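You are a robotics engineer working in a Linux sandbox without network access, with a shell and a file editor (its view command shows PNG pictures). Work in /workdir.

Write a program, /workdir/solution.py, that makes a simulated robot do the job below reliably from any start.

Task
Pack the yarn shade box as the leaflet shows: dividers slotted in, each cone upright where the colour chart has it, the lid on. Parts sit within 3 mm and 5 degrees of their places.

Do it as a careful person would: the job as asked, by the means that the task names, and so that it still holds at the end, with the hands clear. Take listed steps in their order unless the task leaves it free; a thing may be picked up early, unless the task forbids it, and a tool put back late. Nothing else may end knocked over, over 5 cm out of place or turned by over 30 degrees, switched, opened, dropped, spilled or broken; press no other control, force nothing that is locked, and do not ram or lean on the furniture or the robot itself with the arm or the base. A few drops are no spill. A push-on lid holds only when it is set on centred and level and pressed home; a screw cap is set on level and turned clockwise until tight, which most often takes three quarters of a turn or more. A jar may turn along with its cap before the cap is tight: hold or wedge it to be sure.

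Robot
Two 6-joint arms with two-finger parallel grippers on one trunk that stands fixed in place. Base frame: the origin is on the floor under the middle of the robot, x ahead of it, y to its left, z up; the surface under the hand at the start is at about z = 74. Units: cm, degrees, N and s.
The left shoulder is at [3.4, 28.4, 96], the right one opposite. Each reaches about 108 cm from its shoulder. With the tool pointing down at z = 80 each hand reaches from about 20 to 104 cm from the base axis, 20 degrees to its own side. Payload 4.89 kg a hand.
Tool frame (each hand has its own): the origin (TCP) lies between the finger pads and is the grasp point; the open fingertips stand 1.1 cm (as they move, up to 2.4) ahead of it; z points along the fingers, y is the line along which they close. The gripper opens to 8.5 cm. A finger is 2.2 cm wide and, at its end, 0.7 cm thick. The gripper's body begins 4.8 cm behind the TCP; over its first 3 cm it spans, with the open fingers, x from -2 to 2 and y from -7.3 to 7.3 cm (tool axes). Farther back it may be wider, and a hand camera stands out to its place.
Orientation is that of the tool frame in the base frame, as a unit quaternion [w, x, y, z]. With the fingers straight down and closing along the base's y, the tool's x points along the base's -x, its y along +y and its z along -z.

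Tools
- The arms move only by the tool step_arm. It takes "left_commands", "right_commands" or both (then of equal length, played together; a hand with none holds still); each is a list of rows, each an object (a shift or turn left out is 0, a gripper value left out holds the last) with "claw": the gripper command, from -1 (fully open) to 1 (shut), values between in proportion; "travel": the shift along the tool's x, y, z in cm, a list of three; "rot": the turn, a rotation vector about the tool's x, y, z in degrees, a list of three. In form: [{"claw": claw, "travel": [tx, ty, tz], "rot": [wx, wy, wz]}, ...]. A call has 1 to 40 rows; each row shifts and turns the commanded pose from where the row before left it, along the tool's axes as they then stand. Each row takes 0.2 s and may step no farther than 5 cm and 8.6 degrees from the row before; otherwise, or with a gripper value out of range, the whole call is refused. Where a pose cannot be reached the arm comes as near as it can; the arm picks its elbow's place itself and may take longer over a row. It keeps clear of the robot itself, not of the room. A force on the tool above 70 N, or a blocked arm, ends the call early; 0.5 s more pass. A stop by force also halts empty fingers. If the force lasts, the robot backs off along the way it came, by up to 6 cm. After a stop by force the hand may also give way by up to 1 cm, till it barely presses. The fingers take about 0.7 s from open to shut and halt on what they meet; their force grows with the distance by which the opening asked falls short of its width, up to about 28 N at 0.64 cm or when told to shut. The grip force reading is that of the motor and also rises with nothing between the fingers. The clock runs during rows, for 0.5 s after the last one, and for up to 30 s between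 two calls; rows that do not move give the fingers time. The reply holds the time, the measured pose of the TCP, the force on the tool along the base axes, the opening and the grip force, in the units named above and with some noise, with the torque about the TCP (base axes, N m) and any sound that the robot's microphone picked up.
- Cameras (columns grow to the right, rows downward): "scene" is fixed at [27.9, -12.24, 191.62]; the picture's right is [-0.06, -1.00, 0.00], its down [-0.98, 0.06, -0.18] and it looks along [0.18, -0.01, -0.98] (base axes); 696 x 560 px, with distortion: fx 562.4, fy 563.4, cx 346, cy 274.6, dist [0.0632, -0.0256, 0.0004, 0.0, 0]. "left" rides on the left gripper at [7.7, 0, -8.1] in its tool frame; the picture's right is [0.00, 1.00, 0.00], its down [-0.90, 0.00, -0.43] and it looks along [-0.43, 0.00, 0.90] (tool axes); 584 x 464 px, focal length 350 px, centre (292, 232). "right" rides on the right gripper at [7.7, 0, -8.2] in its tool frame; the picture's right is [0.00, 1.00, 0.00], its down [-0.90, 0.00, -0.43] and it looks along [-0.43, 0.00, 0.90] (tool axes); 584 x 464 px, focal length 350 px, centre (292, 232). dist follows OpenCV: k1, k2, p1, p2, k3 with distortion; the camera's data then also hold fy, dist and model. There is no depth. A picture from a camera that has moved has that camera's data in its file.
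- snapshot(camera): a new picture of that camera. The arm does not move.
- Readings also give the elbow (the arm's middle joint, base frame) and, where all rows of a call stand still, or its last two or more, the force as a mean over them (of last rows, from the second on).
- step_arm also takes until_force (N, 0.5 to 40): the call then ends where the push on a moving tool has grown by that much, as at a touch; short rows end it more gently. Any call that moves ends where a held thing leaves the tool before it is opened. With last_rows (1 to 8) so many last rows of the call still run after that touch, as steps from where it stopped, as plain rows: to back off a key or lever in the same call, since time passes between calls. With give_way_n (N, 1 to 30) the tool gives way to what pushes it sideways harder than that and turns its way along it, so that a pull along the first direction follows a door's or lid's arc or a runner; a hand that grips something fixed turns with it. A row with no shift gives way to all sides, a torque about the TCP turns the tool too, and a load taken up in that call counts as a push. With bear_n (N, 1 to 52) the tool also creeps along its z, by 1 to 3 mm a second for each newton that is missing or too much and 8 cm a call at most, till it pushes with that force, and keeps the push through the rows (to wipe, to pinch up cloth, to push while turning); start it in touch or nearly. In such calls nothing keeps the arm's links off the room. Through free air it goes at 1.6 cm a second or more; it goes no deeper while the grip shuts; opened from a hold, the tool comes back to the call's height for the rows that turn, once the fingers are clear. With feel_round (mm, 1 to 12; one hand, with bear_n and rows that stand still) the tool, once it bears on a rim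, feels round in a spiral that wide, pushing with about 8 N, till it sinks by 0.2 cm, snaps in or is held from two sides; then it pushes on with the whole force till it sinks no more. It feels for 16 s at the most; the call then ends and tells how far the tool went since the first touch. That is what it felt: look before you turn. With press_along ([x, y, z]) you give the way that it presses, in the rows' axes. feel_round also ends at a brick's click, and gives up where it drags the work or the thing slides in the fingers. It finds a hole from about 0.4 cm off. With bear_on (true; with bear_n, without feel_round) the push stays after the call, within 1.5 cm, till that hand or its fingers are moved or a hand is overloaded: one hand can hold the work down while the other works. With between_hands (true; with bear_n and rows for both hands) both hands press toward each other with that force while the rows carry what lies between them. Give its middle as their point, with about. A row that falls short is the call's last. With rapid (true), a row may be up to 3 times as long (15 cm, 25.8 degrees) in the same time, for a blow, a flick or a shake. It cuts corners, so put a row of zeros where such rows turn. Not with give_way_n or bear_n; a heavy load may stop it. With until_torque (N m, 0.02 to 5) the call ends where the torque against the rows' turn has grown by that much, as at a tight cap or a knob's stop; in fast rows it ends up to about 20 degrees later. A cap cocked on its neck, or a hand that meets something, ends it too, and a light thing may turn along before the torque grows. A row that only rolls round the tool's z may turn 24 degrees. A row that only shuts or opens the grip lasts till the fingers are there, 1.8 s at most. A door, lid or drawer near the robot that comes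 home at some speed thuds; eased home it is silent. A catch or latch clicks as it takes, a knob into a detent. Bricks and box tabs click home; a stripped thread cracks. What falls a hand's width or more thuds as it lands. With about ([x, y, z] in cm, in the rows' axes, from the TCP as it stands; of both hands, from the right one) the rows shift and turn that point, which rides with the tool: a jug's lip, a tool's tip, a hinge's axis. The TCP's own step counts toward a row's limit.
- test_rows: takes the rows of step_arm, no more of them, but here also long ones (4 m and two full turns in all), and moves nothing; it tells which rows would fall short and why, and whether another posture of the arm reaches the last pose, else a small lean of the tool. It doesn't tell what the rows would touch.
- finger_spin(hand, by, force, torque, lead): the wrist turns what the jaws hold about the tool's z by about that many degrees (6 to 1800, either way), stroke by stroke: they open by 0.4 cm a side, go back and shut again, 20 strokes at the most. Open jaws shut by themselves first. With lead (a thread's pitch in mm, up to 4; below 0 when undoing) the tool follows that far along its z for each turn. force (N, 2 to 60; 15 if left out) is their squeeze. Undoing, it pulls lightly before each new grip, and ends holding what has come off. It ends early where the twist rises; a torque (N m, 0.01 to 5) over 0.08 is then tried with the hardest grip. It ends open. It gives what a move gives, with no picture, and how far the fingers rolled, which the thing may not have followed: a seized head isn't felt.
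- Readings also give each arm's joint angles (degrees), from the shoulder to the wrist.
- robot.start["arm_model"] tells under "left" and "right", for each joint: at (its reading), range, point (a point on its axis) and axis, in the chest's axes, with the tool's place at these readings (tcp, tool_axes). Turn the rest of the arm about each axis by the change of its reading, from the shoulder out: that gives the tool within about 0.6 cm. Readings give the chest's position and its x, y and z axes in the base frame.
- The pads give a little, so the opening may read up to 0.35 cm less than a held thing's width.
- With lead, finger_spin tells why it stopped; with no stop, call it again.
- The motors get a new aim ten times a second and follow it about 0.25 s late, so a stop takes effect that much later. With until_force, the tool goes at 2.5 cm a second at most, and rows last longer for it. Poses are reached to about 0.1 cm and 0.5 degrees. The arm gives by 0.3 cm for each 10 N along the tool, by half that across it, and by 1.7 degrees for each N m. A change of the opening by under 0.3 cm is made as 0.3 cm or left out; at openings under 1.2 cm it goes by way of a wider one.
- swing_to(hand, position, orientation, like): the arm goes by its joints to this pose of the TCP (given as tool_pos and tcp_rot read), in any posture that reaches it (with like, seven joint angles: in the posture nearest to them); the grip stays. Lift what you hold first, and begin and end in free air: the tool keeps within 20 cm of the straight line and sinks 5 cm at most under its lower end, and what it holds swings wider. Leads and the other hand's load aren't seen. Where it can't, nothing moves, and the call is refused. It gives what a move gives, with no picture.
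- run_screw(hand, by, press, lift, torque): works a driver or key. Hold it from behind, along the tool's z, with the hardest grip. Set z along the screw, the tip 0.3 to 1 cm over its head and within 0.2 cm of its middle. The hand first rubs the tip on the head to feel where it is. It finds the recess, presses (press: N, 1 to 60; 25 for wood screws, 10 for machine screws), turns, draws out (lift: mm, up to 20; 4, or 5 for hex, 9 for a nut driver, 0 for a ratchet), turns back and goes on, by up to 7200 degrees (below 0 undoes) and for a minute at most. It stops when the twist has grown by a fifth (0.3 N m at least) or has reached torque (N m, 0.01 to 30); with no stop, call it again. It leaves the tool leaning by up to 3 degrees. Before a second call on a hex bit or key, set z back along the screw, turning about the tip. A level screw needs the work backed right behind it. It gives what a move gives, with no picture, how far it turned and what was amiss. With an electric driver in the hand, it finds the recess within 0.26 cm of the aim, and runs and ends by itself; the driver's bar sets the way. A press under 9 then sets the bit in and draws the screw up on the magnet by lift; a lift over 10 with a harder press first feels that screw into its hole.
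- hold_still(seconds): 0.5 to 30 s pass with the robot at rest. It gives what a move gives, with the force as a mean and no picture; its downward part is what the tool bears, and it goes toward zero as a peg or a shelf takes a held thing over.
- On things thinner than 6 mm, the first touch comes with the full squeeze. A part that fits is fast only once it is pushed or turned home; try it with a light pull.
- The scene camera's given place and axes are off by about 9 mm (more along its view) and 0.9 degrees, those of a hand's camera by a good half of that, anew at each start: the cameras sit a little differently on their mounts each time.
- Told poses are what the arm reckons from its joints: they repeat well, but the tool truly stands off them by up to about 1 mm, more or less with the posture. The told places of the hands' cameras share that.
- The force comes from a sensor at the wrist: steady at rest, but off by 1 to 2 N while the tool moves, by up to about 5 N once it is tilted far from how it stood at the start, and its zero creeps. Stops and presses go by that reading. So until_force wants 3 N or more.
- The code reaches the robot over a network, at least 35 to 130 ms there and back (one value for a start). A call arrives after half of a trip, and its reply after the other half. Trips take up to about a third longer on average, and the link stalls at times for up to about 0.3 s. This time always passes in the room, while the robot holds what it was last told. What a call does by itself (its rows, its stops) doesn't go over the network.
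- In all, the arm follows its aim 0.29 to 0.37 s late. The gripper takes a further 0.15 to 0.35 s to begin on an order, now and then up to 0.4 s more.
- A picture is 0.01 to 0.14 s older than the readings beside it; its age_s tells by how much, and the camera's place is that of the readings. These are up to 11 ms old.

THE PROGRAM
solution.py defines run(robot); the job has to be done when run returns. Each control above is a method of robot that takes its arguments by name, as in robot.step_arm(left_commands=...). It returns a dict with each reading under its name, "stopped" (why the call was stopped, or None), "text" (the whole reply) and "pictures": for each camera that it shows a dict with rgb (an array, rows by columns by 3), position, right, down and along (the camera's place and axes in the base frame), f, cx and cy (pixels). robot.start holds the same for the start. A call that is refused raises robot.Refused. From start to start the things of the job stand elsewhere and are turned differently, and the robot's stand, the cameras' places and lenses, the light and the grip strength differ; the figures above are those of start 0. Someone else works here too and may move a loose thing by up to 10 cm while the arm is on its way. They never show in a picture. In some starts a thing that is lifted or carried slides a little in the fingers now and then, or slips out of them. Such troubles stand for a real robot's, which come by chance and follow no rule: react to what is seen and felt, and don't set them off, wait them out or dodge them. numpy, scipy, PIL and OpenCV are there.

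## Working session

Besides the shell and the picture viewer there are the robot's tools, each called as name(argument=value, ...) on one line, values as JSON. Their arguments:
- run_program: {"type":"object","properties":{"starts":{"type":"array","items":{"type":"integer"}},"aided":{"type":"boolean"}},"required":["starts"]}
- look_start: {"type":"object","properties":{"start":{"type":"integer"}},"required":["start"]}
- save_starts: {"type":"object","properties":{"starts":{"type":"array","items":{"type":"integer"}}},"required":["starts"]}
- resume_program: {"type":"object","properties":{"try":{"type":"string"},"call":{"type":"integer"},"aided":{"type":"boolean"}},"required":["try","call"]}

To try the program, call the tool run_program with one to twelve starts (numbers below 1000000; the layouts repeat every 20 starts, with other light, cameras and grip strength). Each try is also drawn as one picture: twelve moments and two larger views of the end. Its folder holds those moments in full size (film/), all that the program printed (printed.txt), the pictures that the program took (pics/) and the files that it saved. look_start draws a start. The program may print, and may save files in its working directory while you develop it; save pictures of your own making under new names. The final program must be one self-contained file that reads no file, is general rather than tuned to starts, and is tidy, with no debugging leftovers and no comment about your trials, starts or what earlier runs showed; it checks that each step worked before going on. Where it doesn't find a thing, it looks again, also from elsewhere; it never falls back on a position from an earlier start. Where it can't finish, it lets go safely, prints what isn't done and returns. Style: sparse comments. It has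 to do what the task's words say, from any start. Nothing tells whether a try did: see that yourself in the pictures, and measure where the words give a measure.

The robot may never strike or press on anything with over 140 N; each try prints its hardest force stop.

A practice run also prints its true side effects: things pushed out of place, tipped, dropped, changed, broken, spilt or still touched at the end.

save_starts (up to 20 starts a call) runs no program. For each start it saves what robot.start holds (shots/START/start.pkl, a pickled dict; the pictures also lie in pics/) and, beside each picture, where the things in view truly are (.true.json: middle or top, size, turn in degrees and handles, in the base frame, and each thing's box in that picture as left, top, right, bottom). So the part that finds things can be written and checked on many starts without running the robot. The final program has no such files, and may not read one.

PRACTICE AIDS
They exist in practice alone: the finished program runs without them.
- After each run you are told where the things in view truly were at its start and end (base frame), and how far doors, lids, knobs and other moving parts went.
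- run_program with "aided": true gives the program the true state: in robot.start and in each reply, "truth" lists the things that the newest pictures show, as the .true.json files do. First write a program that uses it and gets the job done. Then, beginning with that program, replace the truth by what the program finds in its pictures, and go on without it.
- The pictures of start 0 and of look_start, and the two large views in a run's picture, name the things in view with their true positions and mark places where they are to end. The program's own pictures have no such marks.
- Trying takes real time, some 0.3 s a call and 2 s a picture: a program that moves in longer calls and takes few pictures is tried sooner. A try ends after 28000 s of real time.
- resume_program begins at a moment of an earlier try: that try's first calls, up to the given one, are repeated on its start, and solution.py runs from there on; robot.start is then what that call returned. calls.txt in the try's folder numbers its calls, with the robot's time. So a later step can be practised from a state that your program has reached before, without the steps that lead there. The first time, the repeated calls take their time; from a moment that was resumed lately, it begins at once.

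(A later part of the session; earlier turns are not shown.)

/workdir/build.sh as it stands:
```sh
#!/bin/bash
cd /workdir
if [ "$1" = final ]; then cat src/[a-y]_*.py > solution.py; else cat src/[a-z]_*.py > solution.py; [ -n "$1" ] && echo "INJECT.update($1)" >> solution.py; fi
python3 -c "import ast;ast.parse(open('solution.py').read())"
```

```bash
cd /workdir; cat src/i_job.py
```

```text
# Shifts of a divider's end in search of its groove: back from the wall, and along it.
WIPES = [*product([0.0], (0, 0.1, 0.2, 0.05, -0.1, -0.2, -0.3)), *product([0.12], (-0.15, 0, 0.15, 0.3, 0.4, 0, -0.4))]


class Job(Scene):
    def __init__(self, robot):
        super().__init__(robot)
        self.spurned = []

    def persist(self, step, *details):
        """Repeats a step until it reports that it is done."""
        for _ in range(14):
            try:
                if step(*details):
                    return
            except Failure as trouble:
                print("Trying again:", trouble)
                self.withdraw()
        raise Unfinished("a step kept failing")

    def withdraw(self):
        """Frees and raises both hands, as far as that can be done."""
        for arm, recourse in product(self.arms, (self.set_down, self.lower, None)):
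            try:
                if recourse and arm.load:
                    recourse(arm)
                elif not recourse and arm.aim.p[2] < arm.table + 14:
                    arm.move(arm.aim.at_height(arm.table + 15))
            except Failure as trouble:
                print("While letting go:", trouble)

    def plan(self, part, *without):
        arm, cloud = self.arm_for(part, part.centre), self.cloud(part, *without)
        plan = plan_grip(arm, part, cloud, self.spurned)
        if plan and plan.cost < 3:
            return plan
        second = plan_grip(self.other(arm), part, cloud, self.spurned)
        return second if second and (not plan or second.cost + 2 < plan.cost) else plan

    def take(self, part):
        """Picks up a part and returns the arm that holds it."""
        plan = self.plan(part)
        if not plan:
            self.make_room(part)
            raise Failure(f"there was no room to grip the {part.name}")
        arm, part.packed = self.use(plan.arm), False
        if part in self.cards and part.standing:
            heading = arm.heading(part.pose.p)
            view = arm.inspect(part.pose.p, 24, heading + wrap(part.pose.yaw + 90 - heading, 180), tilt=8)
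            self.confirm(part, view and fit_card(view, part.pose, part.length, 8))
            plan = plan_grip(arm, part, self.cloud(part), self.spurned)
            require(plan, f"there is no room to grip the {part.name}")
        self.seize(plan)
        self.hoist(arm, 2)
        return arm

    def make_room(self, part):
        """Puts aside a neighbour that is in the way, after which the part has to be looked at again."""
        tree, options = cKDTree(part.pose(part.points)), []
        for other in self.things(part, self.box, self.rack, self.lid):
            distance = tree.query(other.pose(other.points))[0].min()
            if distance < 4 and (other in self.cones or not other.packed) and self.plan(other):
                options.append((distance + 4 * (not self.plan(part, other)), other))
        try:
            if options:
                self.set_down(self.take(min(options, key=lambda option: option[0])[1]))
        finally:
            part.sure = False

    def hoist(self, arm, by):
        """Lifts the load. If it sticks or brings something up with it, it is left where it was."""
        start, part = arm.aim, arm.load
        if arm.feel(start.raised(by), force=15, rest=4) or arm.tare - arm.support() > part.weight + 1.3:
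            arm.feel(start, force=8)
            part.sure = False
            arm.let_go()
            raise Failure(f"the {part.name} is stuck")

    def confirm(self, part, pose):
        part.pose, part.sure = pose or part.pose, bool(pose)
        require(pose, f"the {part.name} is not where it was")

    def seize(self, plan):
        """Closes in on a part along the fingers and shuts them, looking before either."""
        _, arm, part, grip, opening = plan
        hover, offered = hover_for(arm, part.pose @ grip.start), self.other(arm).load and part.pose
        arm.travel(hover, arm.table + 14, opening=opening, rest=1)
        self.confirm(part, self.refit([arm.look()], part) or offered)
        grasp = part.pose @ grip.start
        try:
            if arm.feel(grasp, rest=3):
                self.spurned.append(grasp)
                self.confirm(part, None)
            arm.grasp_view, arm.tare = arm.look(), arm.support()
            self.confirm(part, (offered or self.refit([arm.grasp_view], part, 6)) and part.pose)
            if grip.press and arm.feel(grasp.backed(-grip.press), force=4, speed=0.25):
                arm.move(arm.aim.backed(fingertip(grip.width) - fingertip(opening)))
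            if not max(grip.width - 0.5, 0.12) < arm.grip(0) < grip.width + 0.4:
                self.spurned.append(grasp)
                arm.grip(opening)
                self.confirm(part, None)
        except Failure:
            arm.move(hover_for(arm, arm.aim), speed=2)
            raise
        miss = grasp.inverse() @ arm.pose
        arm.load, arm.held = part, grip.seat.nudged(np.r_[miss.p * [1, 0, 1], turn_of(miss.R) * Y]).inverse()

    def carry(self, arm, goal, **options):
        """Takes the load to the goal, high enough to pass over all that stands on the way."""
        load, cloud = arm.held(arm.load.skin(1.5)[:, :3]), self.cloud()
        route = [arm.aim] + arm.path(arm.aim, goal, 4.5)
        hang = max(pose.p[2] - pose(load)[:, 2].min() for pose in route)
        swept = cKDTree(np.concatenate([pose(load)[:, :2] for pose in route]))
        below = cloud[swept.query(cloud[:, :2], distance_upper_bound=2.5)[0] < 2.5]
        arm.travel(goal, below[:, 2].max(initial=arm.table + FLOOR + CONE_HEIGHT) + 1.5 + hang, **options)

    def gauge(self, view, edges, slack, slides=(0,), reach=10, coloured=True):
        """How the load lies off its supposed pose in the fingers, in its own frame."""
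        supposed = view.tool @ view.arm.held
        pose, share = best_fit(fit([view], edges, supposed.raised(-slide), slack, (reach, 4, 2), coloured) for slide in slides)
        require(share > 0.5, f"the {view.arm.load.name} has shifted in the fingers")
        return supposed.inverse() @ pose

    def hand_over(self, giver):
        """Passes a part that was picked up lying to the other hand, which takes it from its top."""
        part, found = giver.load, plan_handover(giver, self.other(giver))
        require(found, f"the {part.name} cannot be stood up in this grip")
        meeting, plan = found
        self.carry(giver, meeting, rest=2)
        self.seize(plan)
        giver.let_go()
        return self.use(plan.arm)

    def free_spot(self, arm):
        """A pose of the tool that rests its load on free table, or a divider on the lid. Upturned loads are tipped."""
        part, lid, grip = arm.load, self.lid, arm.held.inverse()
        if part is lid and self.lid_home:
            return min((self.lid_home.spun(spin) @ grip for spin in lid.spins), key=arm.twist)
        tilt, roll = tool_angles(grip.R)[1:] if grip.lean < 42 else (0, 30 * (grip.lean > 138))
        stance = Pose(R=tool_axes(0, tilt, roll)) @ arm.held
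        load = stance(part.skin(1.5)[:, :3])
        stance = flat(np.r_[load.mean(0)[:2], load[:, 2].min()], stance.yaw).inverse() @ stance
        load, cloud, options = stance(part.skin(1.5)[:, :3]), self.cloud(), []
        if part in self.cards and lid.sure and lid.standing:
            options = [(-9, lid.pose @ flat((0, y, LID_HEIGHT), yaw)) for y in (-5.2, 5.2) for yaw in (0, 180)]
        tree = cKDTree(cloud[:, :2])
        for x, y, yaw in product(range(36, 73, 3), range(-48, 49, 3), range(0, 360, 30)):
            spot = flat((x, y, arm.table), yaw)
            points = spot(load)[:, :2]
            room = tree.query(points, distance_upper_bound=7)[0].min()
            if room > 1.5 and (self.area.find_simplex(points) >= 0).all():
                options.append((np.linalg.norm(spot.p - arm.aim.p) / 25 - min(room, 7), spot))
        slabs = hand(arm.opening + 1.2, arm.opening)
        options = [(cost, spot @ stance @ grip) for cost, spot in options]
        for _, tool in sorted(options, key=lambda option: option[0] + arm.twist(option[1]) / 200):
            if clearance(tool.raised(0.8), slabs, cloud) > 0.5 and arm.reaches(tool, tool.raised(10), hover_for(arm, tool)):
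                return tool
        raise Failure("there is no free spot on the table")

    def set_down(self, arm):
        goal = self.free_spot(self.use(arm))
        if arm.load is self.lid:
            self.swing_lid(arm, goal)
        else:
            self.carry(arm, goal.raised(7))
        self.lower(arm, goal)

    def lower(self, arm, goal=None):
        """Lowers the load till it rests on something, and leaves it there."""
        part = arm.load
        goal = goal or arm.aim.raised(arm.table - (arm.aim @ arm.held)(part.points)[:, 2].min())
        if not arm.feel(goal.raised(1), force=4):
            arm.feel(goal.raised(-0.8), force=3.5, speed=0.25)
        part.sure = False
        arm.let_go()

    def handiest(self, arm, place):
        """Of the places that are the same for the load, the one that suits the arm and its camera best."""
        cloud, slabs, options = self.cloud(), hand(arm.opening + 1.2, arm.opening), []
        cloud = cloud[np.linalg.norm(cloud - self.box.pose(place.p), axis=1) < 16]
        for twin in map(place.spun, arm.load.spins):
            tool = self.box.pose @ twin @ arm.held.inverse()
            room, sight = clearance(tool, slabs, cloud), rim_in_sight(tool.raised(7.5), self.box.pose)
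            if room > -0.2:
                options.append((arm.twist(tool) / 120 - min(room, 0.6) - min(sight / 25, 2), twin, tool))
        for _, twin, tool in sorted(options, key=lambda option: option[0]):
            if arm.reaches(tool, tool.raised(8.5)):
                return twin
        raise Failure(f"the {arm.load.name} cannot be put in with this grip")

    def dip(self, arm, entries):
        """Tries poses at which the load just meets its opening till it sinks in from one, and returns that or None."""
        depth, caught, tools = 0.3, False, [entry @ arm.held.inverse() for entry in entries]
        if arm.feel(tools[0].raised(0.6)):
            return None
        arm.settle(tools[0].raised(0.3))
        for entry, tool in zip(entries, tools):
            if caught:
                arm.follow([arm.aim.at_height(tool.p[2] + 0.3), tool.raised(0.3)], rest=2)
            zero = arm.support()
            for depth in (depth, depth + 0.3):
                arm.follow([tool.raised(-depth)], rest=2)
                caught = arm.support() > zero + 1.7
                if caught:
                    break
            if not caught or depth > 1:
                return None if caught else entry
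        return None

    def feed_end(self, arm, level, side, tilt, zero):
        """Rocks one end of a long divider onto the rim and wipes it across its groove till it drops in.

        While that end is caught, the divider turns in the fingers. Returns the shift that worked, or None.
        """
        entry = level @ about(np.array([side * LONG / 2, 0, -CARD_HEIGHT]), side * tilt * Y)
        lever, above, spring = level.R @ X * side * LONG / 2, (entry @ arm.held.inverse()).raised(0.4), 0.0
        if arm.feel(above):
            return None
        arm.settle(above)
        for x, y in WIPES if arm.support(lever) < zero + 1.7 else ():
            shift = Pose((-side * x, y, 0))
            for rock in side * np.array([0, 1.5, 3]):
                arm.follow([entry @ shift @ about(-CARD_HEIGHT * Z, rock * Y) @ arm.held.inverse()], rest=2)
                if arm.support(lever) > zero + 1.7:
                    arm.held, spring = arm.held @ about(-Z, -rock * Y), side * 0.7
                    break
            else:
                arm.held = arm.held @ about(-Z, spring * Y)
                return shift
        return None

    def press_home(self, arm, entry, seat):
        """Lowers a load that has entered its opening; True if it arrives at its seat."""
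        if not entry:
            return False
        goal = entry.at_height(seat.p[2]) @ arm.held.inverse()
        arm.feel(goal.raised(-0.8), force=8, speed=0.4)
        return arm.pose.p[2] < goal.p[2] + 0.7

    def slot_long(self, arm, seat):
        """Feeds one end into its groove, then the other."""
        level = seat.raised(CARD_HEIGHT)
        zeros = {side: arm.support(seat.R @ X * side * LONG / 2) for side in (-1, 1)}
        for side, tilt, onward in ((-1, 2.0, -0.12), (1, -3.5, 0.05)):
            shift = self.feed_end(arm, level, side, tilt, zeros[side])
            if not shift:
                return False
            level = level @ shift @ Pose(onward * X)
        arm.move(level.raised(-0.8) @ arm.held.inverse(), speed=0.3)
        return self.press_home(arm, level, seat)

    def slot_short(self, arm, seat):
        """Finds the way between the walls, then into the notches."""
        offsets = [*product((0, 0.1, -0.1, 0.2, -0.2), [0]), *product((0, 0.1, -0.1), (0.2, -0.2))]
        entry = self.dip(arm, [seat @ Pose((x, y, CARD_HEIGHT)) for x, y in offsets])
        offsets = [*product((0, 0.15, -0.15, 0.3, -0.3), [0]), *product((0, 0.15, -0.15), (1.5, -1.5))]
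        entry = entry and self.dip(arm, [entry @ flat((0, y, -CARD_HEIGHT / 2), yaw) for y, yaw in offsets])
        return self.press_home(arm, entry, seat)

    def level_card(self, arm, place):
        """Presses a divider on a wall's rim, which brings it level in the fingers and tells its height."""
        middle = np.add(OUTER, INNER)[int(arm.load.length == LONG)] / 2
        rest = self.box.pose @ Pose(middle * place.R[:, 1] + (RIM + CARD_HEIGHT) * Z, place.R)
        goal = rest @ arm.held.inverse()
        self.carry(arm, goal.raised(3))
        require(arm.feel(goal.raised(-1), force=9, speed=0.4), "the divider missed the box's rim")
        now = arm.pose @ arm.held
        arm.held = arm.pose.inverse() @ flat(now.p, now.yaw).at_height(rest.p[2])

    def put_card(self, arm, place):
        card = arm.load
        if arm.held.R[0, 0] > 0:
            arm.held = arm.held.spun(180)
        require(abs(arm.held.p[0]) < 1.5 and angle_of(arm.held.R @ FLIP) < 6, "the divider needs a straighter grip")
        place = self.handiest(arm, place)
        for _ in range(4):
            lookout = self.box.pose @ place @ Pose((-4.5 if card.length == LONG else -1.5, 0, 6.4))
            self.carry(arm, lookout @ arm.held.inverse(), rest=3)
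            view, arm.tare = arm.look(), arm.support() + card.weight
            arm.held = arm.held @ self.gauge(view, held_edge, (0, 1, 0, 0, 0, 5), coloured=False)
            shift = card_shift(view, view.tool @ arm.held, card.length)
            if shift is not None:
                arm.held = arm.held @ Pose(shift * X * (0.5 if abs(shift) < 0.2 else 1))
            if not self.track_box(view):
                self.survey_box(arm)
                continue
            seat = self.box.pose @ place
            arm.move(seat.raised(6.4) @ arm.held.inverse(), rest=3)
            if (self.slot_long if card.length == LONG else self.slot_short)(arm, seat):
                break
            self.hoist(arm, seat.p[2] + 6.4 - card.pose.p[2])
            self.level_card(arm, place)
        else:
            raise Failure("the divider does not go in")
        arm.let_go()
        heading = arm.heading(seat.p)
        view = arm.inspect(seat.p, 26, heading + wrap(seat.yaw + 90 - heading, 180), tilt=-16)
        tracked = view and self.track_box(view)
        card.pose = self.box.pose @ place
        self.confirm(card, tracked and self.refit([view], card))
        card.sure = self.in_place(card, place)

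    def put_cone(self, arm, place):
        cone, place, foot = arm.load, self.handiest(arm, place), -CONE_HEIGHT * Z
        for _ in range(3):
            self.carry(arm, (self.box.pose @ place @ arm.held.inverse()).raised(7.5), rest=1)
            view = arm.look()
            slide = self.gauge(view, cone.edges, (0.3, 0.3, 0.5, 4, 4, 0), (0, 0.5, 1, 1.5), 5)
            arm.held = arm.held @ (slide if angle_of(slide.R) > 2.5 else Pose(slide(foot) - foot))
            if self.track_box(view):
                break
            self.survey_box(arm)
        goal = self.box.pose @ place @ arm.held.inverse()
        arm.move(goal.raised(4.8))
        if arm.feel(goal.raised(1.0), force=4):
            arm.move(goal.raised(7.5))
            raise Failure(f"the {cone.name} met something above its cell")
        arm.settle(goal.raised(0.6))
        arm.feel(goal.raised(-0.4), force=3.5, speed=0.25)
        arm.let_go()
        view = arm.look()
        self.track_box(view)
        cone.pose = self.box.pose @ place
        self.confirm(cone, self.refit([view], cone, 12))

    def swing_lid(self, arm, goal):
        """Brings the lid above the goal. It is turned in front of the box, away from the boards."""
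        waypoint = self.box.pose.p - 7 * X + (9 - (goal.R @ arm.held.p)[2]) * Z
        self.carry(arm, Pose(waypoint, arm.aim.R), speed=3)
        arm.move(Pose(waypoint, goal.R), goal.at_height(waypoint[2]), speed=3, rest=3)

    def put_lid(self, arm):
        seat = self.box.pose @ self.handiest(arm, self.lid.place)
        self.swing_lid(arm, seat @ arm.held.inverse())
        slide = lid_slide(arm.grasp_view, arm.look(), arm.held)
        require(slide and angle_of(slide.R) < 12, "the lid has shifted in the fingers")
        arm.held, arm.tare = arm.held @ slide, arm.support() + self.lid.weight
        offsets = [0 * X] + [turn(angle * Z) @ X * size for size in (0.12, 0.25) for angle in range(0, 1080, 135)]
        entry = self.dip(arm, [seat @ Pose(offset + (RIM - FLOOR) * Z) for offset in offsets])
        if not self.press_home(arm, entry, seat):
            self.hoist(arm, seat.p[2] + 7.5 - self.lid.pose.p[2])
            raise Failure("the lid does not go on")
        self.lid.sure = False
        arm.let_go(2)

    def in_place(self, part, place, within=0.22):
        error = (self.box.pose @ place).inverse() @ part.pose
        straight = part in self.cones or abs(wrap(error.yaw, 180)) < 2.5
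        return part.standing and straight and np.linalg.norm(error.p[:2]) < within and abs(error.p[2]) < 0.28

    def pack(self, part):
        """One go at putting a part in its place; True once it is there. Dividers of one length are interchangeable."""
        twins = [twin for twin in self.parts if twin.name == part.name and not twin.packed]
        for twin in twins:
            if not twin.sure:
                self.hunt(twin)
        if self.in_place(part, part.place):
            part.packed, self.spurned = True, []
            return True
        for cone in self.cones:
            if cone is not part and cone.sure and np.linalg.norm((cone.centre - self.box.pose(part.place.p))[:2]) < 3:
                self.set_down(self.take(cone))
                return False
        if len(twins) > 1:
            twin = min(twins, key=self.effort)
            part.pose, twin.pose = twin.pose, part.pose
        arm = self.take(part)
        if arm.held.inverse().lean > 42:
            arm = self.hand_over(arm)
        (self.put_cone if part in self.cones else self.put_card)(arm, part.place)
        return False

    def effort(self, card):
        """Dividers that have left the rack come first, then the nearer ones."""
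        plan = self.plan(card)
        racked = card.standing and np.linalg.norm((card.centre - self.rack.centre)[:2]) < 8
        return 20 * racked + plan.cost + card.centre[0] / 20 if plan else np.inf

    def audit(self, parts):
        """Measures the box and these parts in it; True if all are in place."""
        arm = self.use(self.right)
        centre, heading = self.box.pose(RIM * Z), arm.heading(self.box.pose.p)
        views = [arm.inspect(centre, 28, heading + yaw, tilt) for yaw, tilt in ((60, 8), (0, -8), (-60, 8))]
        views = [view for view in views if view]
        if not (views and self.track_box(*views)):
            self.survey_box(arm)
            return False
        for part in parts:
            pose = self.refit(views, part)
            part.pose, part.sure = pose or part.pose, bool(pose)
        if parts is self.cones:
            self.sort_shades(views)
        for part in parts:
            part.packed = part.sure and self.in_place(part, part.place, 0.26)
        return all(part.packed for part in parts)

    def fill(self, parts):
        """Packs the parts that are not yet in place, in their order, and then checks them all."""
        for part in parts:
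            if not part.packed:
                self.persist(self.pack, part)
        return self.audit(parts)

    def close(self):
        """One go at the lid, once the cones are all in place under it; True when it is on."""
        lid = self.lid
        if not lid.sure:
            self.hunt(lid)
        # The lid hides the box, but it can sink to its seat only around the box's walls.
        lid.packed = self.in_place(lid, lid.place, 1.5)
        if lid.packed:
            return True
        if self.near_box(lid.pose(lid.points), -0.5) or not lid.standing:
            self.set_down(self.take(lid))
        elif self.fill(self.cones):
            self.put_lid(self.take(lid))
        return False

    def run(self):
        try:
            self.persist(self.prepare, self.left)
            self.persist(self.survey_cones)
            self.persist(self.prepare, self.right)
            self.persist(self.survey_rest)
            self.persist(self.fill, self.cards)
            self.persist(self.close)
        except Unfinished as trouble:
            print("Stopped:", trouble)
        self.withdraw()
        for arm in self.arms:
            try:
                arm.park()
            except Failure as trouble:
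                print(f"The {arm.side} arm is not parked:", trouble)
        missing = [part.name for part in self.parts if not part.packed]
        print("Not in place: " + ", ".join(missing) if missing else "The box is packed.")


def run(robot):
    Job(robot).run()
```

```bash
cd /workdir; cat src/z_debug.py; cat dev/brief.py; ./build.sh; awk 'length>120' solution.py | wc -l
```

```text
import sys as _sys, pickle as _pickle, traceback as _traceback, time as _time
_run, _send, _fit, _search = run, Arm.send, fit, search
_views, _calls, _state = [], [], dict(depth=0, time=0.0, truth=None, drops={}, job=None)
INJECT = {}


def _where(n=4, skip=2):
    f, names = _sys._getframe(skip), []
    while f and len(names) < n:
        if not f.f_code.co_name.startswith(("_", "<")):
            names.append(f.f_code.co_name)
        f = f.f_back
    return names


def _say(*a):
    print("%6.1f" % _state["time"] + "  " * _state["depth"], *a)


def _fmt(a):
    if isinstance(a, Thing): return a.name
    if isinstance(a, Arm): return a.side
    if isinstance(a, Pose): return "P%s%s" % (a.p.round(2), turn_of(a.R).round(1))
    if isinstance(a, Plan): return "Plan(%.1f %s %s open %.1f w %.1f at %s ang %s)" % (a.cost, a.arm.side, a.part.name, a.opening, a.grip.width, a.grip.start.p.round(1), tool_angles((a.part.pose @ a.grip.start).R).round(0))
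    if isinstance(a, View): return "v%d" % getattr(a, "n", -1)
    if isinstance(a, (list, tuple)): return "[" + ",".join(_fmt(x) for x in a[:4]) + "]"
    if isinstance(a, np.ndarray): return str(a.round(1)) if a.size < 7 else "arr"
    if callable(a): return getattr(a, "__name__", "f")
    return str(a)


def _dlook(self):
    snap = self.robot.snapshot(camera=self.side)
    v = View(snap["pictures"][self.side], self)
    v.n = len(_views)
    _state["truth"] = snap.get("truth")
    _views.append(dict(side=self.side, tool=(v.tool.p, v.tool.R), opening=v.opening, mount=self.mount.copy(),
                       table=self.table, told=(v.told.p, v.told.R), where=_where(), time=self.reading["time"],
                       truth=snap.get("truth"), palette=self.palette,
                       things=[(t.name, t.sure, t.packed, t.pose and (t.pose.p, t.pose.R)) for t in (_state["job"].box, _state["job"].rack, *_state["job"].parts)]))
    return v


def _dsend(self, rows, **options):
    where = _where(7)
    if self.load and "carry" in where and "set_down" not in where and "hand_over" not in where and len(rows) > 5:
        kind = type(self.load).__name__
        rng, key = _state["rng"], id(self.load)
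        if key not in _state["drops"]:
            _state["drops"][key] = rng.random() < INJECT.get(kind, 0)
            if _state["drops"][key]:
                k = int(rng.integers(1, len(rows) - 3))
                rows = rows[:k + 3]
                rows[k]["claw"] = 1 - 2 * (self.opening + 2.5) / OPEN
                _say("INJECT drop of", self.load.name, "at row", k)
                self.robot.step_arm(**{self.side + "_commands": rows})
                rows, options = [{"claw": 1}, {}], {}
    try:
        return _send(self, rows, **options)
    finally:
        r = self.reading
        _state["time"] = r["time"]
        _calls.append({k: v for k, v in r.items() if k not in ("pictures", "truth")})
        extra = [l for l in r["text"].split("\n") if not l.startswith(("time", "left", "right", "chest")) or "out of reach" in l]
        extra = ["TOUCH" if "as much as was asked" in l else l for l in extra if l and not l.startswith("truth")]
        if extra or "dip" in where or "feed_end" in where or "hoist" in where:
            _say("!!" if extra else "..", self.side, where[1:3], extra, self.pose.p, self.opening, r.get(self.side + "_mean force", r[self.side + "_force"]), r[self.side + "_moment"])


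def fit(views, model, pose, *a, **k):
    out = _fit(views, model, pose, *a, **k)
    w = [n for n in _where(2) if n != "best_fit"][0]
    if w in ("refit", "gauge", "track_box", "identify"):
        d = pose.inverse() @ out[0]
        _say("fit", w, _fmt(views), "%.2f" % out[1], d.p.round(2), turn_of(d.R).round(1), out[0].p.round(2) if w != "gauge" else "")
    return out


_lid_slide = lid_slide


def lid_slide(*a):
    out = _lid_slide(*a)
    _say("lid_slide", _fmt(out))
    return out


def search(*a):
    out = _search(*a)
    _say("search", [round(float(v), 1) for v, _ in out[:8]])
    return out


def _truth_of(part):
    key = "cone" if isinstance(part, Cone) else part.name
    near = [t for t in _state["truth"] or [] if key in t["name"]]
    if near and part.pose:
        t = min(near, key=lambda t: np.linalg.norm(t["centre"] - part.centre))
        return "true %s tilt %s yaw %s err %s" % (t["centre"], t["tilt"], t["yaw"], (part.centre - t["centre"]).round(2))


def _trace(cls, name):
    inner = getattr(cls, name)

    def _wrapped(self, *a, **k):
        _state["job"] = self
        _say(name, *map(_fmt, a))
        _state["depth"] += 1
        try:
            out = inner(self, *a, **k)
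            if name == "identify":
                p = a[1]
                _say("=>", p.name, p.sure, p.pose and (p.centre.round(2), "up", p.pose.R[:, 2].round(2), "yaw %.0f" % p.pose.yaw), _truth_of(p))
            elif name == "in_place":
                e = (self.box.pose @ a[1]).inverse() @ a[0].pose
                box = [t for t in _state["truth"] or [] if t["name"] == "shade box"]
                if np.linalg.norm(e.p) < 3: _say("=>", out, e.p.round(2), _truth_of(a[0]), box and (box[0]["centre"], box[0]["yaw"], self.box.pose.p.round(2), round(self.box.pose.yaw, 1)))
            elif name == "hoist":
                _say("=> weight %.2f" % (a[0].tare - a[0].support()), a[0].load.name)
            elif name == "prepare":
                _say("=>", a[0].mount.round(2), self.box.pose.p.round(2), round(self.box.pose.yaw, 1))
            elif name.startswith("survey_") and name != "survey_box":
                _say("=>", [(p.name, p.sure and p.centre[:2].round(1).tolist()) for p in self.parts if (p in self.cones) == (name == "survey_cones")])
            elif out is not None and name not in ("pack", "take"):
                _say("=>", _fmt(out))
            return out
        finally:
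            _state["depth"] -= 1
    setattr(cls, name, _wrapped)


for _n in ("prepare survey_box survey_cones survey_rest identify examine hunt withdraw take seize hand_over free_spot set_down lower "
           "dip feed_end hoist press_home level_card put_card put_cone put_lid in_place pack audit close make_room").split():
    if hasattr(Job, _n):
        _trace(Job, _n)
Arm.look, Arm.send = _dlook, _dsend


def run(robot):
    np.set_printoptions(suppress=True, linewidth=250, precision=3)
    _state["rng"] = np.random.default_rng(int(np.asarray(robot.start["pictures"]["scene"]["rgb"], np.int64).sum()) + INJECT.get("seed", 0))
    out, _sys.stdout = _sys.stdout, open("log.txt", "w", buffering=1)
    try:
        _run(robot)
    except Exception:
        _traceback.print_exc(file=_sys.stdout)
    finally:
        _pickle.dump(dict(views=_views, calls=_calls), open("log.pkl", "wb"))
        _sys.stdout = out
        text = open("log.txt").read()
        print(text.count("Trying again"), "retries;", text.strip().split("\n")[-1])
import sys,re
# condensed log: retries, recoveries, final errors
for run in sys.argv[1:]:
    lines=open(f'/workdir/runs/{run}/log.txt').read().split('\n'); print('==',run)
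    for k,l in enumerate(lines):
        if re.search(r'Trying again|While letting|Leaving|Stopped|Not in place|is packed|INJECT|Traceback|Error|lid_slide| (examine|hand_over|set_down|level_card|nudge|survey_box) |=> [a-z]+ (cone|divider) |=> lid ',l) or ('!!' in l and 'TOUCH' not in l): print(k,re.sub(' +',' ',l)[:210])
        m=re.search(r'fit gauge \S+ ([0-9.]+) \[([^\]]*)\] \[([^\]]*)\]',l)
        if m and (max(abs(float(x)) for x in m.group(2).split())>.25 or max(abs(float(x)) for x in m.group(3).split())>2.5 or float(m.group(1))<.6): print(k,re.sub(' +',' ',l)[:150])
        if re.search(r'=> False \[',l): print(k,re.sub(' +',' ',l)[:150])
18
```

run_program(starts=[21,25,33,36,38,39])

```text
start 21: the program ran to its end; ended at 747 s after 416 calls; force stops 0; side effects: none; picture: runs/017_start21/film.png
truly, at the start (base frame, cm): shade box middle [67.7, 5.3, 76.2], turned -87.0 degrees; long divider middle [59.9, -22.6, 76.4], turned -98.0 degrees; long divider middle [62.9, -23.0, 76.4], turned -98.0 degrees; short divider middle [51.0, -21.2, 76.4], turned -98.0 degrees; short divider middle [54.0, -21.7, 76.4], turned -98.0 degrees; short divider middle [57.0, -22.1, 76.4], turned -98.0 degrees; sample cone middle [81.2, 36.6, 77.0], turned -170.0 degrees; sample cone middle [59.7, 39.8, 77.0], turned -108.0 degrees; sample cone middle [83.2, 23.5, 77.0], turned -69.0 degrees; sample cone middle [52.4, 11.3, 77.0], turned -20.0 degrees; sample cone middle [70.9, 34.3, 77.0], turned -65.0 degrees; sample cone middle [56.2, 26.6, 77.0], turned -98.0 degrees; sample cone middle [89.0, 3.3, 77.0], turned 59.0 degrees; sample cone middle [69.2, 47.7, 77.0], turned 17.0 degrees; sample cone middle [67.8, 26.2, 77.0], turned 127.0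 degrees; sample cone middle [82.1, 46.3, 77.0], turned -124.0 degrees
truly, at the end (base frame, cm): shade box middle [67.4, 5.2, 76.2], turned -88.0 degrees; long divider middle [70.3, 5.3, 76.6], turned -87.0 degrees; long divider middle [64.6, 5.1, 76.6], turned -87.0 degrees; short divider middle [67.4, 5.2, 76.6], turned -178.0 degrees; short divider middle [67.6, -0.5, 76.6], turned -178.0 degrees; sample cone middle [73.3, 2.6, 77.8], turned -96.0 degrees; sample cone middle [73.5, -3.0, 77.8], turned -33.0 degrees; sample cone middle [67.5, 2.3, 77.8], turned 46.0 degrees; sample cone middle [67.8, -3.3, 77.8], turned 34.0 degrees; sample cone middle [61.6, 7.8, 77.8], turned -152.0 degrees; sample cone middle [61.9, 2.2, 77.8], turned 108.0 degrees; sample cone middle [62.1, -3.6, 77.8], turned 144.0 degrees; box lid middle [67.4, 5.2, 79.3], turned -88.0 degrees
0 retries; The box is packed.

start 25: the program ran to its end; ended at 822 s after 452 calls; force stops 0; side effects: none; picture: runs/017_start25/film.png
truly, at the start (base frame, cm): shade box middle [69.0, -5.0, 76.2], turned -90.0 degrees; long divider middle [61.3, -33.3, 76.4], turned -87.0 degrees; long divider middle [64.3, -33.1, 76.4], turned -87.0 degrees; short divider middle [52.4, -33.7, 76.4], turned -87.0 degrees; short divider middle [55.4, -33.6, 76.4], turned -87.0 degrees; short divider middle [58.4, -33.4, 76.4], turned -87.0 degrees; sample cone middle [84.7, 16.7, 77.0], turned -123.0 degrees; sample cone middle [59.5, 33.9, 77.0], turned -100.0 degrees; sample cone middle [63.0, 45.8, 77.0], turned -67.0 degrees; sample cone middle [85.2, -10.3, 77.0], turned 179.0 degrees; sample cone middle [79.9, 34.5, 77.0], turned 26.0 degrees; sample cone middle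 [55.2, 1.1, 77.0], turned -163.0 degrees; sample cone middle [82.9, 0.0, 77.0], turned 100.0 degrees; sample cone middle [50.3, 25.8, 77.0], turned 130.0 degrees; sample cone middle [56.1, 11.7, 77.0], turned -168.0 degrees; sample cone middle [62.1, 19.2, 77.0], turned -158.0 degrees
truly, at the end (base frame, cm): shade box middle [68.9, -4.9, 76.2], turned -90.0 degrees; long divider middle [71.7, -4.9, 76.6], turned 90.0 degrees; long divider middle [66.0, -4.9, 76.6], turned 90.0 degrees; short divider middle [68.9, -4.9, 76.6], turned 0.0 degrees; short divider middle [68.9, -10.6, 76.6], turned 0.0 degrees; sample cone middle [74.6, -7.7, 77.8], turned -112.0 degrees; sample cone middle [74.6, -13.4, 77.8], turned 164.0 degrees; sample cone middle [68.9, -7.8, 77.8], turned 85.0 degrees; sample cone middle [68.9, -13.4, 77.8], turned 161.0 degrees; sample cone middle [63.1, -2.1, 77.8], turned -172.0 degrees; sample cone middle [63.1, -7.7, 77.8], turned 158.0 degrees; sample cone middle [63.1, -13.5, 77.8], turned 136.0 degrees; box lid middle [68.9, -4.9, 79.3], turned -90.0 degrees; strip rack middle [58.4, -33.4, 74.8], turned -87.0 degrees
0 retries; The box is packed.

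start 33: the program ran to its end; ended at 747 s after 409 calls; force stops 0; side effects: none; picture: runs/017_start33/film.png
truly, at the start (base frame, cm): shade box middle [59.4, -4.3, 76.2], turned 1.0 degrees; long divider middle [46.3, -34.6, 76.4], turned -102.0 degrees; long divider middle [49.2, -35.2, 76.4], turned -102.0 degrees; short divider middle [37.5, -32.7, 76.4], turned -102.0 degrees; short divider middle [40.4, -33.3, 76.4], turned -102.0 degrees; short divider middle [43.4, -33.9, 76.4], turned -102.0 degrees; sample cone middle [58.2, 44.7, 77.0], turned -99.0 degrees; sample cone middle [39.3, 31.4, 77.0], turned -79.0 degrees; sample cone middle [40.9, 10.5, 77.0], turned 177.0 degrees; sample cone middle [58.1, 26.3, 77.0], turned 52.0 degrees; sample cone middle [68.8, 45.3, 77.0], turned 95.0 degrees; sample cone middle [38.6, -7.2, 77.0], turned 130.0 degrees; sample cone middle [47.1, 42.2, 77.0], turned 171.0 degrees; sample cone middle [40.9, 21.1, 77.0], turned -52.0 degrees; sample cone middle [46.3, 52.8, 77.0], turned 128.0 degrees; sample cone middle [57.6, 13.7, 77.0], turned -102.0 degrees
truly, at the end (base frame, cm): shade box middle [59.3, -4.2, 76.2], turned 1.0 degrees; long divider middle [59.2, -1.4, 76.6], turned -179.0 degrees; long divider middle [59.4, -7.1, 76.6], turned -179.0 degrees; short divider middle [53.6, -4.3, 76.6], turned -89.0 degrees; short divider middle [59.3, -4.2, 76.6], turned -89.0 degrees; short divider middle [65.0, -4.2, 76.6], turned -89.0 degrees; sample cone middle [62.0, 1.4, 77.8], turned 133.0 degrees; sample cone middle [67.8, 1.6, 77.8], turned 68.0 degrees; sample cone middle [56.4, -4.3, 77.8], turned 146.0 degrees; sample cone middle [62.1, -4.2, 77.8], turned 112.0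 degrees; sample cone middle [67.9, -4.1, 77.8], turned -51.0 degrees; sample cone middle [56.6, -10.0, 77.8], turned -87.0 degrees; sample cone middle [62.3, -9.9, 77.8], turned 163.0 degrees; sample cone middle [67.9, -9.9, 77.8], turned 57.0 degrees; box lid middle [59.4, -4.3, 79.3], turned 1.0 degrees; strip rack middle [43.4, -33.9, 74.8], turned -102.0 degrees
0 retries; The box is packed.

start 36: the program ran to its end; ended at 755 s after 409 calls; force stops 0; side effects: none; picture: runs/017_start36/film.png
truly, at the start (base frame, cm): shade box middle [62.5, 6.1, 76.2], turned -88.0 degrees; long divider middle [55.3, -25.1, 76.4], turned -99.0 degrees; long divider middle [58.3, -25.6, 76.4], turned -99.0 degrees; short divider middle [46.4, -23.7, 76.4], turned -99.0 degrees; short divider middle [49.4, -24.2, 76.4], turned -99.0 degrees; short divider middle [52.4, -24.6, 76.4], turned -99.0 degrees; sample cone middle [68.1, 43.7, 77.0], turned 174.0 degrees; sample cone middle [76.9, 23.0, 77.0], turned -105.0 degrees; sample cone middle [61.5, 53.3, 77.0], turned -160.0 degrees; sample cone middle [55.4, 44.2, 77.0], turned -165.0 degrees; sample cone middle [76.4, 34.5, 77.0], turned 21.0 degrees; sample cone middle [56.4, 24.1, 77.0], turned 137.0 degrees; sample cone middle [66.0, 34.3, 77.0], turned 16.0 degrees; sample cone middle [47.2, 41.7, 77.0], turned -16.0 degrees; sample cone middle [47.9, 10.3, 77.0], turned -163.0 degrees; sample cone middle [51.9, 31.9, 77.0], turned 28.0 degrees
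truly, at the end (base frame, cm): shade box middle [62.3, 5.8, 76.2], turned -88.0 degrees; long divider middle [65.2, 6.0, 76.6], turned -88.0 degrees; long divider middle [59.5, 5.8, 76.6], turned -88.0 degrees; short divider middle [62.4, 5.8, 76.6], turned -178.0 degrees; short divider middle [62.5, 0.2, 76.6], turned -178.0 degrees; sample cone middle [68.2, 3.1, 77.8], turned 142.0 degrees; sample cone middle [68.4, -2.6, 77.8], turned 152.0 degrees; sample cone middle [62.3, 8.6, 77.8], turned 124.0 degrees; sample cone middle [62.4, 3.0, 77.8], turned -12.0 degrees; sample cone middle [62.7, -2.6, 77.8], turned 1.0 degrees; sample cone middle [56.6, 8.5, 77.8], turned 0.0 degrees; sample cone middle [56.7, 2.8, 77.8], turned -34.0 degrees; sample cone middle [56.9, -3.0, 77.8], turned 113.0 degrees; box lid middle [62.4, 5.8, 79.3], turned 92.0 degrees; strip rack middle [52.3, -24.6, 74.8], turned -99.0 degrees
0 retries; The box is packed.

start 38: the program ran to its end; ended at 4070 s after 2061 calls; force stops 0; side effects: none; picture: runs/017_start38/film.png
truly, at the start (base frame, cm): shade box middle [60.9, -11.5, 76.2], turned -3.0 degrees; long divider middle [56.8, -37.1, 76.4], turned -90.0 degrees; long divider middle [59.8, -37.1, 76.4], turned -90.0 degrees; short divider middle [47.8, -37.0, 76.4], turned -90.0 degrees; short divider middle [50.8, -37.1, 76.4], turned -90.0 degrees; short divider middle [53.8, -37.1, 76.4], turned -90.0 degrees; sample cone middle [78.3, 30.0, 77.0], turned -3.0 degrees; sample cone middle [56.9, 37.0, 77.0], turned -85.0 degrees; sample cone middle [68.9, 10.3, 77.0], turned 91.0 degrees; sample cone middle [77.9, -6.8, 77.0], turned 1.0 degrees; sample cone middle [74.3, 2.7, 77.0],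 turned -94.0 degrees; sample cone middle [47.3, 10.3, 77.0], turned -113.0 degrees; sample cone middle [85.3, 37.7, 77.0], turned -66.0 degrees; sample cone middle [58.8, 24.1, 77.0], turned 117.0 degrees; sample cone middle [78.5, 11.5, 77.0], turned 139.0 degrees; sample cone middle [49.8, 33.7, 77.0], turned 149.0 degrees
truly, at the end (base frame, cm): shade box middle [60.8, -9.9, 76.2], turned -4.0 degrees; long divider middle [61.0, -7.1, 76.6], turned -4.0 degrees; long divider middle [60.5, -12.7, 76.6], turned -4.0 degrees; short divider middle [69.3, -40.6, 82.4], turned -89.0 degrees; short divider middle [50.8, -37.1, 76.4], turned -90.0 degrees; short divider middle [53.8, -37.1, 76.4], turned -90.0 degrees; sample cone middle [78.3, 30.0, 77.0], turned -3.0 degrees; sample cone middle [56.9, 37.0, 77.0], turned -85.0 degrees; sample cone middle [68.9, 10.3, 77.0], turned 91.0 degrees; sample cone middle [77.9, -6.8, 77.0], turned 1.0 degrees; sample cone middle [74.3, 2.7, 77.0], turned -94.0 degrees; sample cone middle [47.3, 10.3, 77.0], turned -113.0 degrees; sample cone middle [85.3, 37.7, 77.0], turned -66.0 degrees; sample cone middle [58.8, 24.1, 77.0], turned 117.0 degrees; sample cone middle [78.5, 11.5, 77.0], turned 139.0 degrees; sample cone middle [49.8, 33.7, 77.0], turned 149.0 degrees
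14 retries; Not in place: short divider, short divider, short divider, red cone, orange cone, yellow cone, green cone, teal cone, blue cone, purple cone, pink cone, brown cone, grey cone, black cone, white cone, lid

start 39: the program ran to its end; ended at 714 s after 387 calls; force stops 0; side effects: none; picture: runs/017_start39/film.png
truly, at the start (base frame, cm): shade box middle [61.0, -1.5, 76.2], turned -88.0 degrees; long divider middle [49.5, -30.0, 76.4], turned -92.0 degrees; long divider middle [52.5, -30.1, 76.4], turned -92.0 degrees; short divider middle [40.5, -29.8, 76.4], turned -92.0 degrees; short divider middle [43.5, -29.9, 76.4], turned -92.0 degrees; short divider middle [46.5, -30.0, 76.4], turned -92.0 degrees; sample cone middle [44.0, 49.6, 77.0], turned -70.0 degrees; sample cone middle [42.6, 40.5, 77.0], turned -83.0 degrees; sample cone middle [64.5, 27.7, 77.0], turned -44.0 degrees; sample cone middle [45.6, -10.5, 77.0], turned -115.0 degrees; sample cone middle [51.5, 16.6, 77.0], turned -69.0 degrees; sample cone middle [63.1, 17.4, 77.0], turned 43.0 degrees; sample cone middle [77.0, 11.0, 77.0], turned -90.0 degrees; sample cone middle [64.4, 43.9, 77.0], turned -133.0 degrees; sample cone middle [48.2, 30.4, 77.0], turned 109.0 degrees; sample cone middle [75.0, 20.2, 77.0], turned 150.0 degrees
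truly, at the end (base frame, cm): shade box middle [61.0, -1.7, 76.2], turned -88.0 degrees; long divider middle [63.9, -1.6, 76.6], turned -88.0 degrees; long divider middle [58.2, -1.9, 76.6], turned -88.0 degrees; short divider middle [61.0, -1.8, 76.6], turned -178.0 degrees; short divider middle [61.2, -7.4, 76.6], turned -178.0 degrees; sample cone middle [66.8, -4.4, 77.8], turned -72.0 degrees; sample cone middle [67.0, -10.1, 77.8], turned -117.0 degrees; sample cone middle [60.9, 1.1, 77.8], turned 30.0 degrees; sample cone middle [61.2, -4.6, 77.8], turned -104.0 degrees; sample cone middle [61.3, -10.2, 77.8], turned -116.0 degrees; sample cone middle [55.2, 0.9, 77.8], turned 121.0 degrees; sample cone middle [55.4, -4.7, 77.8], turned 157.0 degrees; sample cone middle [55.5, -10.5, 77.8], turned 174.0 degrees; box lid middle [61.0, -1.8, 79.3], turned -88.0 degrees; strip rack middle [46.4, -30.0, 74.8], turned -92.0 degrees
0 retries; The box is packed.
```

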